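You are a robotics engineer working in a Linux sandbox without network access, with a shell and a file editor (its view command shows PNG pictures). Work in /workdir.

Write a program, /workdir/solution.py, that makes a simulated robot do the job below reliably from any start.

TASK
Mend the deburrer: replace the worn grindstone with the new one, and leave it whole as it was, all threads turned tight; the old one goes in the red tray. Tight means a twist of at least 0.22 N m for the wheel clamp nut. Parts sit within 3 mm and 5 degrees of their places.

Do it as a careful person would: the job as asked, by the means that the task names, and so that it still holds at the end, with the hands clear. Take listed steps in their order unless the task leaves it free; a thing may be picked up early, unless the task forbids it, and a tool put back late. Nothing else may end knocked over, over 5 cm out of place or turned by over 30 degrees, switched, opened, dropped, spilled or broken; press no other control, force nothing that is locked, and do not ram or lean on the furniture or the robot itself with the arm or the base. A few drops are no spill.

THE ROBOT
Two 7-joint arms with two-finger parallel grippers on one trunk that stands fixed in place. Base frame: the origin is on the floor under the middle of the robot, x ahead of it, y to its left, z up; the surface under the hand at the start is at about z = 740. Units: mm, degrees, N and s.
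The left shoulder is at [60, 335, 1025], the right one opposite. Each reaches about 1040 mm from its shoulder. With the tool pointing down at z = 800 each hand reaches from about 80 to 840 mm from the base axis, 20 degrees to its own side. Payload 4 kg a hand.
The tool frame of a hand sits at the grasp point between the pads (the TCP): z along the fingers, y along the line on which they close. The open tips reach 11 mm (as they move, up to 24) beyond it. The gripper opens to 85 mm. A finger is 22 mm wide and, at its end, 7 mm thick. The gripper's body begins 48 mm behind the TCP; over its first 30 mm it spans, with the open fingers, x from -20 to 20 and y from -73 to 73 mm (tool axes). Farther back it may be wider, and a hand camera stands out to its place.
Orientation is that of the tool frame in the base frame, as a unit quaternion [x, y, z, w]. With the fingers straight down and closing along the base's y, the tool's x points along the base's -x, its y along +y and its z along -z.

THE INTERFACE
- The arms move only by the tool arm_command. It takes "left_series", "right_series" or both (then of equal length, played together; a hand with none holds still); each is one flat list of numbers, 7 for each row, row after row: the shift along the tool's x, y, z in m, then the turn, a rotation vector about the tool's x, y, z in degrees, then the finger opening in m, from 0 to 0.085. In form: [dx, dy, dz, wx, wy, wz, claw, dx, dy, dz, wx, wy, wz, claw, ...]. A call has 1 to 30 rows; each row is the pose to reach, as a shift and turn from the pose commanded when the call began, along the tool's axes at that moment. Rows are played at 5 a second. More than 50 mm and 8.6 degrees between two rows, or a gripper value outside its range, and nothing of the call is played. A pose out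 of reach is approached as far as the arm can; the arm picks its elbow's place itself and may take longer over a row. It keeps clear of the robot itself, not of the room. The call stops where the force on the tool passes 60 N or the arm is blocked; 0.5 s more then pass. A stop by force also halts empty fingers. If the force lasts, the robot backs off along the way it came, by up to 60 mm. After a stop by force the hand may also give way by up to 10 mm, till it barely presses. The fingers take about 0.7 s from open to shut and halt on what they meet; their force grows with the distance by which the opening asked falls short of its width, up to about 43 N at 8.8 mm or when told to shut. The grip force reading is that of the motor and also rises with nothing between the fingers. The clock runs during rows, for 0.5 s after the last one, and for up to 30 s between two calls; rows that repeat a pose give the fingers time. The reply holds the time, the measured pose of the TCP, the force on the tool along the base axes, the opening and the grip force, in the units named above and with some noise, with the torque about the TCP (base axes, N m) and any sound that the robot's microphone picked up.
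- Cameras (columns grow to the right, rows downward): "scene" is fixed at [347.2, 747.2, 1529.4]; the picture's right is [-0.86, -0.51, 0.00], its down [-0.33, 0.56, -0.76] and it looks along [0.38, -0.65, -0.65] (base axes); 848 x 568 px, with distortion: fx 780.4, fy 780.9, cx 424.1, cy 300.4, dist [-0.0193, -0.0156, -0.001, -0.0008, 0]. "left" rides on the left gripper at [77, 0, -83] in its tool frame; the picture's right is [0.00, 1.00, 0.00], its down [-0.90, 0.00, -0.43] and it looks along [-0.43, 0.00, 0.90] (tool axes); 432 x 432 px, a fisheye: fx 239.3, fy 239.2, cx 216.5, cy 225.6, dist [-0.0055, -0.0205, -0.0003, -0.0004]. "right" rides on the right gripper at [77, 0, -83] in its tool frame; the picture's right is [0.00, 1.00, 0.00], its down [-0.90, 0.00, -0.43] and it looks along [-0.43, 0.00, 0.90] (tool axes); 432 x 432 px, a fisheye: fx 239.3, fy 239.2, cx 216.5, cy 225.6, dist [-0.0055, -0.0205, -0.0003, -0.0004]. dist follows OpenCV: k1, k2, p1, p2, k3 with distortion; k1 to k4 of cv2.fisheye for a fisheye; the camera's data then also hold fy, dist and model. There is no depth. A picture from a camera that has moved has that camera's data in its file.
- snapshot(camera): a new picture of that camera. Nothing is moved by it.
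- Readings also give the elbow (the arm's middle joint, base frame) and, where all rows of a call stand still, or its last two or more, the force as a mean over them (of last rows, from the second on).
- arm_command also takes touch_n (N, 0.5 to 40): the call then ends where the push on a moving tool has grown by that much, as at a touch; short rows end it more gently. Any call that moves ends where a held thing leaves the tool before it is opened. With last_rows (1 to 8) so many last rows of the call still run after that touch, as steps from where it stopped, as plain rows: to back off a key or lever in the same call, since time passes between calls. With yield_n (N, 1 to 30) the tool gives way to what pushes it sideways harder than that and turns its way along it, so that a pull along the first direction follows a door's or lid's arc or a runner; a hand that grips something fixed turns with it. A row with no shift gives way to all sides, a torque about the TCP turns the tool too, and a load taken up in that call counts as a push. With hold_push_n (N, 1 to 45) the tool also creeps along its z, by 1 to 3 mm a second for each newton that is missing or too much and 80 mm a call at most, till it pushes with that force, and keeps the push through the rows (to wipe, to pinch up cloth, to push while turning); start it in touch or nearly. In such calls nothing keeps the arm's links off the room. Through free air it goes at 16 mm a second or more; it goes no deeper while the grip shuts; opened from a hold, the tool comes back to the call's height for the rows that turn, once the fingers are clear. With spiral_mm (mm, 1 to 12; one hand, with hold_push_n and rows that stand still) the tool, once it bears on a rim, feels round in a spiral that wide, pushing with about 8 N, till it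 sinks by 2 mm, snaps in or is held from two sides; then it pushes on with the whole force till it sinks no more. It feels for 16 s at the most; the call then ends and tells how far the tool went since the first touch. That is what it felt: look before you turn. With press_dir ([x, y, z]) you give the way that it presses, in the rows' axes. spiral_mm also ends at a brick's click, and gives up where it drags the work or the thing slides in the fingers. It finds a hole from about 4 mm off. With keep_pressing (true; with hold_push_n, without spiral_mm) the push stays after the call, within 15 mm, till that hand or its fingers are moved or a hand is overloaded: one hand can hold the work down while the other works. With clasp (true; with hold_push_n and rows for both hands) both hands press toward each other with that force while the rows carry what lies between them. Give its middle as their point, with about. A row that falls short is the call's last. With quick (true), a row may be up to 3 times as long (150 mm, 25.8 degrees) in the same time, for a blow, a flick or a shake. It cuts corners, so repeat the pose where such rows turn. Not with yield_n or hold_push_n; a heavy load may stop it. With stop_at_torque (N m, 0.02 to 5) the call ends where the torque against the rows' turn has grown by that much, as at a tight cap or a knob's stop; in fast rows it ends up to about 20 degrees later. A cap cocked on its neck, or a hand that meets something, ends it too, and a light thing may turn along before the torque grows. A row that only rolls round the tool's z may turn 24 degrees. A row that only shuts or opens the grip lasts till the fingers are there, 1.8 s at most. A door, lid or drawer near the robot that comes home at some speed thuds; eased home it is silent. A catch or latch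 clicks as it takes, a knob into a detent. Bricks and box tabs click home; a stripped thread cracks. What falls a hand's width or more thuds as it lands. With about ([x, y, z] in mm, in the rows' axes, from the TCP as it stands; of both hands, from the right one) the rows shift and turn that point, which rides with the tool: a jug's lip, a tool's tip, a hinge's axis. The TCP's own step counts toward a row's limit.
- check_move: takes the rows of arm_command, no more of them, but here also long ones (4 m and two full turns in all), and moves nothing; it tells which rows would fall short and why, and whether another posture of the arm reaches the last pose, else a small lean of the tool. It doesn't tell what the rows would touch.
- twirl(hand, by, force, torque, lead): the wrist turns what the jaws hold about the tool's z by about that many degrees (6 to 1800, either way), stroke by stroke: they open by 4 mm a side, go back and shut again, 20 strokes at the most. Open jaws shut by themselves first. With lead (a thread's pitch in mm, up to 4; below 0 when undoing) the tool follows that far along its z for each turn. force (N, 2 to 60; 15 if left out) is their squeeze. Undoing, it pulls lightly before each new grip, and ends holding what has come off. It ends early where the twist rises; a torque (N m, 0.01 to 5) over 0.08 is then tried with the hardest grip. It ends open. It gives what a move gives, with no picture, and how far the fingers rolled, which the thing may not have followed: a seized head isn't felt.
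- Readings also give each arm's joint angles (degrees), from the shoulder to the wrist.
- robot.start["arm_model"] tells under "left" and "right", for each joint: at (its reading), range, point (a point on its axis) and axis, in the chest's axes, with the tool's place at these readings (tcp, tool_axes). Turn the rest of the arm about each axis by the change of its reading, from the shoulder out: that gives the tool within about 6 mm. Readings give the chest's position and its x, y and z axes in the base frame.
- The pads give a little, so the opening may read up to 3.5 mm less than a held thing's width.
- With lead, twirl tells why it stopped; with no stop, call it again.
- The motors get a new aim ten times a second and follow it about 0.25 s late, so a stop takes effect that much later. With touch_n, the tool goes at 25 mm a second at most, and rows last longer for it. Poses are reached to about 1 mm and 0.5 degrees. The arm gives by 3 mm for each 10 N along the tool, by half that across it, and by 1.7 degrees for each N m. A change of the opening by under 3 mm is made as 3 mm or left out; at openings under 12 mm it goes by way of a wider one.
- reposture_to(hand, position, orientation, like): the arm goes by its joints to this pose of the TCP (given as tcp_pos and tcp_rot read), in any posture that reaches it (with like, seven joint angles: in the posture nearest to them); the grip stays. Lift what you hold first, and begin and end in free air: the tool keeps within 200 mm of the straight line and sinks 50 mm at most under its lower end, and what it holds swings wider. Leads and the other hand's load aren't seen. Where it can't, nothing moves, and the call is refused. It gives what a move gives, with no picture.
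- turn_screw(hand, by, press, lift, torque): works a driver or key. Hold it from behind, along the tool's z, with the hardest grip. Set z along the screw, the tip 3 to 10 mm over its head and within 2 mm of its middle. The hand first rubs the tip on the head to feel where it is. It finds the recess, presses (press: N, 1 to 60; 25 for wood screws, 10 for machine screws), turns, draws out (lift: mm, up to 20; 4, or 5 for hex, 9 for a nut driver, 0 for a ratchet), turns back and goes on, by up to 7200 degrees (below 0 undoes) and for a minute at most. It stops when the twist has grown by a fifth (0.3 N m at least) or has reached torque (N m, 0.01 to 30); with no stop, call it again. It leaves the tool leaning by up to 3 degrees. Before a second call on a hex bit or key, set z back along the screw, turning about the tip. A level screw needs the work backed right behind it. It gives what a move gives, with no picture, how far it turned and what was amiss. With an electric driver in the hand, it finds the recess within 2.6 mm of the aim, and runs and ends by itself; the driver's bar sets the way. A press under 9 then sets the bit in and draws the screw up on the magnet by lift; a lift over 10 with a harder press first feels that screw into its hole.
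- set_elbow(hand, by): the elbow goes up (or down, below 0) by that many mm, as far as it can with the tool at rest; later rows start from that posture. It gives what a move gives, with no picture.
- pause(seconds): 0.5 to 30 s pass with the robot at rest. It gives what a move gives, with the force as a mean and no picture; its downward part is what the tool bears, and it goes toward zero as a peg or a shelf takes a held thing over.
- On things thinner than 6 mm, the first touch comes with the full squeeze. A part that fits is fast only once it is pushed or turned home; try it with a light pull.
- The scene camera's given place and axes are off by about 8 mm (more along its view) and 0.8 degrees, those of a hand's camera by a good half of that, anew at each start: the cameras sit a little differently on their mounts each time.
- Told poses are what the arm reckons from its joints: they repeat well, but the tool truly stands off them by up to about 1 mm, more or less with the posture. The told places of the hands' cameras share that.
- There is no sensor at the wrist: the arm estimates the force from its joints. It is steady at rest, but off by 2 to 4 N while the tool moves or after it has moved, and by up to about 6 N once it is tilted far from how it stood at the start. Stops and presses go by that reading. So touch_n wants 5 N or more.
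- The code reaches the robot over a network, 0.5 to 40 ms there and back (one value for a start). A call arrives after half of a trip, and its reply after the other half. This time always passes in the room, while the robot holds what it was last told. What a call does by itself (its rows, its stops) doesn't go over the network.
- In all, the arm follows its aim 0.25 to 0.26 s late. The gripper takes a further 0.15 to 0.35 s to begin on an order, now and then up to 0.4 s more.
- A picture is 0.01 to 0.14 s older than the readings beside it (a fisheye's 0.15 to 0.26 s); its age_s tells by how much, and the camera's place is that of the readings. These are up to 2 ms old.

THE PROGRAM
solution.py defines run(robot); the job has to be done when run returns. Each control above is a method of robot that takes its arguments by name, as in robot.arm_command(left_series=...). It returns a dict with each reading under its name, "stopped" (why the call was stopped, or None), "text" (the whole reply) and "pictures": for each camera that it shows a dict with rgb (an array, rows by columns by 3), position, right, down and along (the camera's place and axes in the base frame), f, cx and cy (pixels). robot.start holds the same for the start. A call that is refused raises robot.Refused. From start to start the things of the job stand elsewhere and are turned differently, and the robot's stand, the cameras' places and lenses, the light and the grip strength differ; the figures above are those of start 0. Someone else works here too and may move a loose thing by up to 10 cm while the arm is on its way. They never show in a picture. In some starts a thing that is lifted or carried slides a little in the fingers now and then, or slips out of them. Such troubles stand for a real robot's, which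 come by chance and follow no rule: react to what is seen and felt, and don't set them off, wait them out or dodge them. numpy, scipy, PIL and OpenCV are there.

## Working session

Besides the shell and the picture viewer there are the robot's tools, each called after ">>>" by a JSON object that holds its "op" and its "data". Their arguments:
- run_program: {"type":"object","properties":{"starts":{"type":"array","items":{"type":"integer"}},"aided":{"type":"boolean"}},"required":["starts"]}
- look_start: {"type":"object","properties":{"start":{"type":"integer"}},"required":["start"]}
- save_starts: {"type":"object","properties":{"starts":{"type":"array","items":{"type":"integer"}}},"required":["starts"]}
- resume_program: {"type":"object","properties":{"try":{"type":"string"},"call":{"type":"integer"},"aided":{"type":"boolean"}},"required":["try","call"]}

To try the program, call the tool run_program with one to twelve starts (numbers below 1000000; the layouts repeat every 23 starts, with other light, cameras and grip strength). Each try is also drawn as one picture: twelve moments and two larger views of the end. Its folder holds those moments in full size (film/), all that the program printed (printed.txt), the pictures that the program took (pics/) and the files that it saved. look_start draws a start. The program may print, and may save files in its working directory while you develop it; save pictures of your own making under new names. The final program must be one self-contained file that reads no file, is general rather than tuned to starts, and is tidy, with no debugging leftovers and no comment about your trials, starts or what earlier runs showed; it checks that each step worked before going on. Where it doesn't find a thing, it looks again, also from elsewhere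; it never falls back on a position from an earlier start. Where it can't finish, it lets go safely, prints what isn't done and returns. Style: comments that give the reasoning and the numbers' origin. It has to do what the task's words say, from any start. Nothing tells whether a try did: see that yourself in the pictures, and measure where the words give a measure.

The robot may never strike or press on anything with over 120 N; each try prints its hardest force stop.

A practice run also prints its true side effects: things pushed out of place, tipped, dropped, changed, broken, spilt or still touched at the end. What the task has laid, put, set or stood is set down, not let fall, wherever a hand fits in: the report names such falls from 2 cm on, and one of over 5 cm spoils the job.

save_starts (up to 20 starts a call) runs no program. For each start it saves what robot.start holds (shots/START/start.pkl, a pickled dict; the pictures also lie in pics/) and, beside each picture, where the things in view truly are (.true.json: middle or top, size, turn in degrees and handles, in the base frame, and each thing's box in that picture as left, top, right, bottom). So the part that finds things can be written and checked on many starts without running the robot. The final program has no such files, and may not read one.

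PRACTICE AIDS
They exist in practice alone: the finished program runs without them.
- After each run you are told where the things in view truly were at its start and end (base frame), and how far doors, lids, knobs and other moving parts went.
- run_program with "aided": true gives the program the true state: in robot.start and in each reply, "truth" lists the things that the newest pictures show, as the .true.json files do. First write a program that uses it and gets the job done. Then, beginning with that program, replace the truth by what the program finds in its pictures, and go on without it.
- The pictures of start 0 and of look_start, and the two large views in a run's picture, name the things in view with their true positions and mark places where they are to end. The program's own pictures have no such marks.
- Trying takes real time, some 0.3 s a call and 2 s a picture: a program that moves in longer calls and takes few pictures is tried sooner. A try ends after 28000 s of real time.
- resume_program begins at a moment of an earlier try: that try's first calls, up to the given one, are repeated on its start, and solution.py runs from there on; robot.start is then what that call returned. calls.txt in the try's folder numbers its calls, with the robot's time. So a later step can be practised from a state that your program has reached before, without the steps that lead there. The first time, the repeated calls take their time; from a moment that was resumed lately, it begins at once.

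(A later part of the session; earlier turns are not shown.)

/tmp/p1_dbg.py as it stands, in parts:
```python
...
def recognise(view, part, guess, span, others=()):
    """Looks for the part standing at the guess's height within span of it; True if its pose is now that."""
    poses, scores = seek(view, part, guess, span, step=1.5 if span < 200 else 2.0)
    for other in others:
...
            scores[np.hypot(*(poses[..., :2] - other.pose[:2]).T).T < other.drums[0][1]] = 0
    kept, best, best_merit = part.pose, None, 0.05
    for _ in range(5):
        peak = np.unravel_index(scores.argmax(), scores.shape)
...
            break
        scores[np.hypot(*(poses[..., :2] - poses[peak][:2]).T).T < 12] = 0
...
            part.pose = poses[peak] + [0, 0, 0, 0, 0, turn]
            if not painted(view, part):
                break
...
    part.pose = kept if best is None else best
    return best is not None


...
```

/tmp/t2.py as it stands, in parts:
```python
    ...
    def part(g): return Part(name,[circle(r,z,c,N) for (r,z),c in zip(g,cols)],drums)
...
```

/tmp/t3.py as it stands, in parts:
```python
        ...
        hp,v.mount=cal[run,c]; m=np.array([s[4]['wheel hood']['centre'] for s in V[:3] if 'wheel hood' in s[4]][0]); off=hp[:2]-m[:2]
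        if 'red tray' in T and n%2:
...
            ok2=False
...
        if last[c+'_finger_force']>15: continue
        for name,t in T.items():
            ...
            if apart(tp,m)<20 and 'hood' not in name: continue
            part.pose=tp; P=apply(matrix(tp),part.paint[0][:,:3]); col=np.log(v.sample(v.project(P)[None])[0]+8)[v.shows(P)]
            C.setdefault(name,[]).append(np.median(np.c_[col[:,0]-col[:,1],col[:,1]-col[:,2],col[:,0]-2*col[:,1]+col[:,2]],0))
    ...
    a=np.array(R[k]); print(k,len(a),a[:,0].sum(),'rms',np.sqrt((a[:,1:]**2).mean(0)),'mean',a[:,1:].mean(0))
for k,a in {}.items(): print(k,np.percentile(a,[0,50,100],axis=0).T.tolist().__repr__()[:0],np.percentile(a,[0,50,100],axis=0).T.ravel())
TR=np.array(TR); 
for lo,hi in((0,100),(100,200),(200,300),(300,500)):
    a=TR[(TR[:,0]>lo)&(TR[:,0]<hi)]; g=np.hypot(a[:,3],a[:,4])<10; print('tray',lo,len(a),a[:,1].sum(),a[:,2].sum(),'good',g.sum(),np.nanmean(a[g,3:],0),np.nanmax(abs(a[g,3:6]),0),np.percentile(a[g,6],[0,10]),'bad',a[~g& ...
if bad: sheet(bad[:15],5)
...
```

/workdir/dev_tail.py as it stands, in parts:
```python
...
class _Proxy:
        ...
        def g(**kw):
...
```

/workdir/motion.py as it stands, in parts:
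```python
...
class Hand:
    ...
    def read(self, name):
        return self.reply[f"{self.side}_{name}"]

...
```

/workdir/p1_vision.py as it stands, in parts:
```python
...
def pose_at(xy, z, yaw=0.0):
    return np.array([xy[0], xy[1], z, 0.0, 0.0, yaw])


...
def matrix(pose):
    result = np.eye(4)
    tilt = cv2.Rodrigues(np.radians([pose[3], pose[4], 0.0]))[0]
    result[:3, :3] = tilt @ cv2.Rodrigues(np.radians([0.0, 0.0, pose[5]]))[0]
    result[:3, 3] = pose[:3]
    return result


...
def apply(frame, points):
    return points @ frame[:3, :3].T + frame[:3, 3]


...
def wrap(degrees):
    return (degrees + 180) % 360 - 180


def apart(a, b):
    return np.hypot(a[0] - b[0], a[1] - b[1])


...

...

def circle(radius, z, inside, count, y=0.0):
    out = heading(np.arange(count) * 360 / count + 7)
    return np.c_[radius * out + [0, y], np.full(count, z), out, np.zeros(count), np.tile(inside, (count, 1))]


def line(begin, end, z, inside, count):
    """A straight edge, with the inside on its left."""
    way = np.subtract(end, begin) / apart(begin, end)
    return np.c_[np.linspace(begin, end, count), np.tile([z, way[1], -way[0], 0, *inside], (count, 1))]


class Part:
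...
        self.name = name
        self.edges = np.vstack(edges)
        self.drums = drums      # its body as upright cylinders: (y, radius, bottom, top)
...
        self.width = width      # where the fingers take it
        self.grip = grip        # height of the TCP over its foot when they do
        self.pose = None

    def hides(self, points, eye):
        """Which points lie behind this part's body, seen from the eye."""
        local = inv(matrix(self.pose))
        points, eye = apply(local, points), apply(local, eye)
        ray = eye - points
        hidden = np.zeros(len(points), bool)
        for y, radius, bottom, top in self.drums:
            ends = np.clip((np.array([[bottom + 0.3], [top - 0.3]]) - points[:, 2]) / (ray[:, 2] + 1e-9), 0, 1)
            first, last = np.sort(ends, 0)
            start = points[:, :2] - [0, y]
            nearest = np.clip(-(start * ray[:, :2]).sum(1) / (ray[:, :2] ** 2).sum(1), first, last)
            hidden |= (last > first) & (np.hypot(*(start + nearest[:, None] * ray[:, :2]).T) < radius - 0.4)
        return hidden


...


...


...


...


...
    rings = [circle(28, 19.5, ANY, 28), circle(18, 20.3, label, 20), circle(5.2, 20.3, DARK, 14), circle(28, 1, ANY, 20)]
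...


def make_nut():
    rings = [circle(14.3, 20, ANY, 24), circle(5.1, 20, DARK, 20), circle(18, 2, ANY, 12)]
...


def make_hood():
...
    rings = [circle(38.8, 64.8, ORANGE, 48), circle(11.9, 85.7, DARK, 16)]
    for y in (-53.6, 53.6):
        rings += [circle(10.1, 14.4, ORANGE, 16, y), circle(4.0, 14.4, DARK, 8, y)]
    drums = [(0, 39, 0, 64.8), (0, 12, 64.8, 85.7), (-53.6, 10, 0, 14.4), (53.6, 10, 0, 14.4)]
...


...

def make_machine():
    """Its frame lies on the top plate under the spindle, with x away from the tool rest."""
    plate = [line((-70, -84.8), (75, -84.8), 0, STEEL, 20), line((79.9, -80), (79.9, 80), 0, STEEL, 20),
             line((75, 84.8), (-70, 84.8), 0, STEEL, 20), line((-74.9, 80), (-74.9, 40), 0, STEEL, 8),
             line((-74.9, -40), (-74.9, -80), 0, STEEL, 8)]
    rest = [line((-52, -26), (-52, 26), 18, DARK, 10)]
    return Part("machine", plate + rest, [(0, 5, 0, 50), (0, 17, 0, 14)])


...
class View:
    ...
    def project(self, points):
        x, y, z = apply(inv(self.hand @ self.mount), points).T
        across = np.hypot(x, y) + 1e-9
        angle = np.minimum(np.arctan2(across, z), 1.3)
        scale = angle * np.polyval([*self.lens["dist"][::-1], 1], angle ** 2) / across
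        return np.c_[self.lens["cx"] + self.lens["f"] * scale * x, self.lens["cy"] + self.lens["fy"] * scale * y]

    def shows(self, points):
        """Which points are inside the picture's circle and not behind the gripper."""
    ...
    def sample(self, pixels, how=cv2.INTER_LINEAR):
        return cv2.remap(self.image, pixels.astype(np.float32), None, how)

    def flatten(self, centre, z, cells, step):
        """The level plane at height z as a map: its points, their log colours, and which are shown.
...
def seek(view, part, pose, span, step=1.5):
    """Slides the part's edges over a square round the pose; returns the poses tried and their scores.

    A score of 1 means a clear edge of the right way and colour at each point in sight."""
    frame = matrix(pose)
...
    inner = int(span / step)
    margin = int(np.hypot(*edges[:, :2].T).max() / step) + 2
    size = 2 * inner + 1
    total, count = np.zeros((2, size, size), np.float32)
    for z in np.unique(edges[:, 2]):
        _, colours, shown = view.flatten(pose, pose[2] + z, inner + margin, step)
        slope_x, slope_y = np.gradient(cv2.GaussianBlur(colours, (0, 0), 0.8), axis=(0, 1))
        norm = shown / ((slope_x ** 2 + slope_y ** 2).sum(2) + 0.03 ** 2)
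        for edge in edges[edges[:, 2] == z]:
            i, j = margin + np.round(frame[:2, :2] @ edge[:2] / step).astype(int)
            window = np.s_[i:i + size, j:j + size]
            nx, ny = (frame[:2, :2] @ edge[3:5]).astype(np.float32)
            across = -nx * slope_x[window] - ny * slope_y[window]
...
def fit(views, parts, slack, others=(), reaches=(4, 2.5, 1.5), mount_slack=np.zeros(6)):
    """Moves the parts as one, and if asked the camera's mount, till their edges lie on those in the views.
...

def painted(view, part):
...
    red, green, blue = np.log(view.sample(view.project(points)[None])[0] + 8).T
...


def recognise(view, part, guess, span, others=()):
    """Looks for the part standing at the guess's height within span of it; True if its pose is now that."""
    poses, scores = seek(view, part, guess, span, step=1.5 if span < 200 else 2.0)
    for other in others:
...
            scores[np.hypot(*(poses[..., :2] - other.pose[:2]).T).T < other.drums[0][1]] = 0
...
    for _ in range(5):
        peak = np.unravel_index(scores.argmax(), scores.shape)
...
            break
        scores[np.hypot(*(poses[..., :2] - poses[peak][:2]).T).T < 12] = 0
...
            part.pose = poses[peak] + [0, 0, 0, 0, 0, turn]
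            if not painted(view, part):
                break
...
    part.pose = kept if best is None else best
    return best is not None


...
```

```bash
cd /workdir; python3 - <<'E'
s=open('p1_vision.py').read()
i=s.index('def painted(')
s=s[:i]+'''def painted(view, part):
    points, test = part.paint
    points = apply(matrix(part.pose), points[:, :3])
    red, green, blue = np.log(view.sample(view.project(points)[None])[0] + 8).T
    return test(red - green, green - blue)[view.shows(points)].sum() >= 0.35 * len(points)


def recognise(view, part, guess, span, others=()):
    """Looks for the part standing at the guess's height within span of it; True if its pose is now that."""
    poses, scores = seek(view, part, guess, span, step=1.5 if span < 200 else 2.0)
    for other in others:
        if other.drums and abs(other.pose[2] - guess[2]) < 10:
            scores[np.hypot(*(poses[..., :2] - other.pose[:2]).T).T < other.drums[0][1]] = 0
    kept, best, best_merit = part.pose, None, part.merit
    for _ in range(5):
        peak = np.unravel_index(scores.argmax(), scores.shape)
        score = scores[peak]
        if score < best_merit:
            break
        scores[np.hypot(*(poses[..., :2] - poses[peak][:2]).T).T < 12] = 0
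        for turn in part.turns or [0]:
            part.pose = poses[peak] + [0, 0, 0, 0, 0, turn]
            if not painted(view, part):
                break
            merit = score * fit([view], [part], [3, 3, 0, 0, 0, 4 * bool(part.turns)], others)
            if merit > best_merit * 1.02:
                best, best_merit = part.pose, merit
    part.pose = kept if best is None else best
    return best is not None


def red_patches(view, z):
    """Rough poses of the tray-sized red patches on the plane at height z, with y along their length."""
    grid, colours, shown = view.flatten(view.eye, z, 220, 2.5)
    mask = red(colours[..., 0] - colours[..., 1], colours[..., 1] - colours[..., 2]) & shown
    for outline in cv2.findContours(mask.astype(np.uint8), cv2.RETR_EXTERNAL, cv2.CHAIN_APPROX_SIMPLE)[0]:
        centre, sides, yaw = cv2.minAreaRect(grid[outline[:, 0, 1], outline[:, 0, 0], :2].astype(np.float32))
        if min(sides) > 80 and 120 < max(sides) < 220:
            yield centre, wrap(2 * (yaw + 90 * (sides[0] > sides[1]))) / 2
'''
a=s.index('class Part:'); b=s.index('    def hides(')
s=s[:a]+'''class Part:
    def __init__(self, name, edges, drums, paint=None, merit=0.0, turns=(), width=0.0, grip=0.0):
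        self.name = name
        self.edges = np.vstack(edges)
        self.drums = drums      # its body as upright cylinders: (y, radius, bottom, top)
        self.paint = paint      # points on it, and a test of their colour
        self.merit = merit      # the least match that counts as seeing it
        self.turns = turns      # yaws to try when looking for it; none if it is round
        self.width = width      # where the fingers take it
        self.grip = grip        # height of the TCP over its foot when they do
        self.pose = None

'''+s[b:]
a=s.index('def pink('); b=s.index('def make_machine')
s=s[:a]+'''# Colour tests on the log ratios R/G and G/B, which don't change with brightness.
def pink(rg, gb):
    return (rg - gb > 0.15) & (gb < 0.2)


def grey(rg, gb):
    return (rg - gb < 0.18) & (rg < 0.25)


def orange(rg, gb):
    return (rg > 0.2) & (gb > 0.25) & (rg + gb > 0.55)


def red(rg, gb):
    return (rg > 0.3) & (rg - gb > 0.25)


def make_stone(name, label, colour):
    rings = [circle(28, 19.5, ANY, 28), circle(18, 20.3, label, 20), circle(5.2, 20.3, DARK, 14), circle(28, 1, ANY, 20)]
    return Part(name, rings, [(0, 28, 1, 19.5)], (circle(23, 20, ANY, 24), colour), 0.3, width=56, grip=26)


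def make_nut():
    rings = [circle(14.3, 20, ANY, 24), circle(5.1, 20, DARK, 20), circle(18, 2, ANY, 12)]
    drums = [(0, 14.6, 0, 20), (0, 18, 0, 2)]
    return Part("nut", rings, drums, (circle(10, 20, ANY, 24), grey), 0.45, width=30, grip=29)


def make_hood():
    """Its two eyes lie on its y axis. They are caught from about 5 degrees off."""
    rings = [circle(38.8, 64.8, ORANGE, 48), circle(11.9, 85.7, DARK, 16)]
    for y in (-53.6, 53.6):
        rings += [circle(10.1, 14.4, ORANGE, 16, y), circle(4.0, 14.4, DARK, 8, y)]
    drums = [(0, 39, 0, 64.8), (0, 12, 64.8, 85.7), (-53.6, 10, 0, 14.4), (53.6, 10, 0, 14.4)]
    turns = sorted(np.arange(-90, 90, 7.5), key=abs)
    return Part("hood", rings, drums, (circle(30, 64.8, ANY, 24), orange), 0.22, turns, width=24, grip=92)


def make_tray():
    corners = np.array([(-60, -75), (60, -75), (60, 75), (-60, 75), (-60, -75)])
    rim = [line(0.9 * a + 0.1 * b, 0.1 * a + 0.9 * b, 29, RED, 12) for a, b in zip(corners, corners[1:])]
    return Part("tray", rim, [], (circle(45, 4, ANY, 24), red), 0.12, [0])


'''+s[b:]
s=s.replace("ORANGE, STEEL = (0.71, 0, -0.71), (-0.58, -0.58, 0.3)","ORANGE, RED, STEEL = (0.71, 0, -0.71), (0.3, -0.67, -0.67), (-0.58, -0.58, 0.3)")
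s=s.replace("ANY, DARK, PALE = (0, 0, 0), (-0.58, -0.58, -0.58), (0.58, 0.58, 0.58)","ANY, DARK = (0, 0, 0), (-0.58, -0.58, -0.58)")
s=s.replace('''    part.pose, kept = pose, part.pose
    frame = matrix(pose)
    edges = part.edges[~part.hides(apply(frame, part.edges[:, :3]), pose[:3] + [0, 0, 400.0])]
    part.pose = kept
''','''    frame = matrix(pose)
    edges = part.edges[part.edges[:, 2] > 15]   # those of the top, which show from any side
''').replace("np.unique(edges[edges[:, 2] > 5, 2])","np.unique(edges[:, 2])")
open('p1_vision.py','w').write(s)
open('/tmp/p1_dbg.py','w').write(s.replace("best, best_merit = part.pose, merit","best, best_merit = part.pose, merit; part.dbg=(score,merit/score)").replace("None, part.merit","None, 0.05"))
t=open('/tmp/t3.py').read()
a=t.index("        if 'red tray' in T and n%2:"); b=t.index("        if last[c+'_finger_force']>15: continue")
t=t[:a]+'''        if 'red tray' in T and n%2:
            tr=make_tray(); tc=np.array(T['red tray']['centre'][:2]); ok=False
            for cc,yw in red_patches(v,769): ok=ok or recognise(v,tr,pose_at(cc,740,yw),40)
            ok2=False
            if not ok: ok2=recognise(v,tr,pose_at(tc+rng.uniform(-60,60,2),740,0),110)
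            TR.append(np.r_[apart(v.eye,tc),ok,ok2,np.r_[tr.pose[:2]-tc,tr.pose[5],np.prod(tr.dbg)] if ok or ok2 else [np.nan]*4])
'''+t[b:]
t=t.replace("circle(part.paint[0],part.drums[0][3],ANY,24)[:,:3]","part.paint[0][:,:3]")
t=t.replace("print(lo,len(a),np.isnan(a[:,2]).sum(),np.nanmax(abs(a[:,2:]),0))","g=np.hypot(a[:,3],a[:,4])<10; print('tray',lo,len(a),a[:,1].sum(),a[:,2].sum(),'good',g.sum(),np.nanmean(a[g,3:],0),np.nanmax(abs(a[g,3:6]),0),np.percentile(a[g,6],[0,10]),'bad',a[~g&(a[:,6]>0),6])")
t=t.replace("for k,a in C.items()","for k,a in {}.items()")
open('/tmp/t3.py','w').write(t)
E
python3 /tmp/t3.py
```

```text
007_start24 107 ('wheel hood', 'side') [ 1.   -3.27 -2.1  -1.36]
007_start25 152 ('wheel hood', 'side') [  1.    -0.24  -2.27 -12.95]
007_start29 81 ('wheel hood', 'side') [ 1.    3.83 -0.53 -2.28]
007_start29 102 ('wheel hood', 'side') [ 1.   -5.04 -1.17 82.1 ]
007_start29 105 ('wheel hood', 'side') [ 1.   -4.91 -1.89 89.35]
007_start29 122 ('wheel hood', 'side') [ 1.   -4.42 -1.98 95.38]
007_start29 171 ('wheel hood', 'side') [ 1.    3.75 -0.75 -1.55]
007_start29 314 ('worn grindstone', 'side') [1.   2.93 0.64 0.  ]
007_start29 317 ('worn grindstone', 'side') [ 1.    3.05  0.31 -0.  ]
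007_start36 318 ('worn grindstone', 'side') [ 1.   -5.63 -5.07 -0.  ]
('grindstone', 'near') 19 19.0 rms [0.94 0.4  0.  ] mean [0.79 0.05 0.  ]
('grindstone', 'side') 142 142.0 rms [0.87 0.8  0.  ] mean [ 0.14 -0.13  0.  ]
('wheel clamp nut', 'near') 34 34.0 rms [0.55 0.3  0.  ] mean [0.3  0.07 0.  ]
('wheel clamp nut', 'side') 29 29.0 rms [0.81 0.86 0.  ] mean [ 0.51 -0.19  0.  ]
('wheel hood', 'near') 128 128.0 rms [0.4  0.22 0.33] mean [-0.23  0.    0.11]
('wheel hood', 'side') 37 37.0 rms [ 1.8   0.96 25.47] mean [-0.35 -0.37  6.74]
('worn grindstone', 'near') 45 45.0 rms [0.69 0.54 0.  ] mean [0.64 0.48 0.  ]
('worn grindstone', 'side') 39 39.0 rms [1.51 1.05 0.  ] mean [0.27 0.11 0.  ]
tray 0 12 10.0 2.0 good 12 [-2.06 -0.12 -0.02  0.65] [5.15 0.64 0.29] [0.48 0.56] bad []
tray 100 26 22.0 4.0 good 24 [-1.19  5.08  0.54  0.58] [2.08 9.09 1.48] [0.43 0.45] bad [0.38 0.46]
tray 200 137 97.0 29.0 good 43 [ 0.2  -2.99  0.1   0.72] [3.91 9.12 1.05] [0.5  0.61] bad [0.58 0.88 0.64 0.56 0.63 0.8  0.71 0.59 0.62 0.65 0.86 0.44 0.83 0.75 0.77 0.23 0.69 0.76 0.64 0.55 0.84 0.26 0.59 0.83 0.46 0.83 0.77 0.79 0.82 0.72 0.62 0.81 0.54 0.84 0.76 0.83 0.84 0.91 0.67
 0.3  0.69 0.63 0.83 0.68 0.6  0.53 0.64 0.64 0.78 0.65 0.63 0.72 0.7  0.8  0.8  0.8  0.8  0.7  0.6  0.82 0.7  0.76 0.84 0.57 0.61 0.53 0.27 0.61 0.41 0.27 0.74 0.6  0.65 0.8  0.18 0.38 0.34 0.85
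 0.8  0.87 0.62 0.51 0.24]
tray 300 73 10.0 10.0 good 1 [-0.11 -4.19  0.17  0.72] [0.11 4.19 0.17] [0.72 0.72] bad [0.76 0.32 0.18 0.4  0.33 0.41 0.33 0.57 0.55 0.56 0.12 0.35 0.59 0.56 0.66 0.7  0.07 0.17 0.25]
('grindstone', 'false') 21 [0.19 0.22 0.23 0.5  0.58 0.71 0.08 0.12 0.15]
('grindstone', 'true') 161 [0.6  0.76 0.88 0.89 0.94 1.   0.6  0.74 0.87]
('wheel clamp nut', 'false') 42 [0.36 0.69 0.93 0.48 0.73 0.74 0.18 0.33 0.43]
('wheel clamp nut', 'true') 63 [0.67 0.71 0.85 0.77 0.8  0.92 0.55 0.58 0.79]
('wheel hood', 'true') 165 [0.26 0.48 0.71 0.53 0.6  0.72 0.14 0.33 0.52]
('worn grindstone', 'false') 53 [0.19 0.32 0.55 0.47 0.66 0.73 0.1  0.16 0.2 ]
('worn grindstone', 'true') 83 [0.47 0.65 0.84 0.63 0.87 0.96 0.29 0.58 0.78]
```

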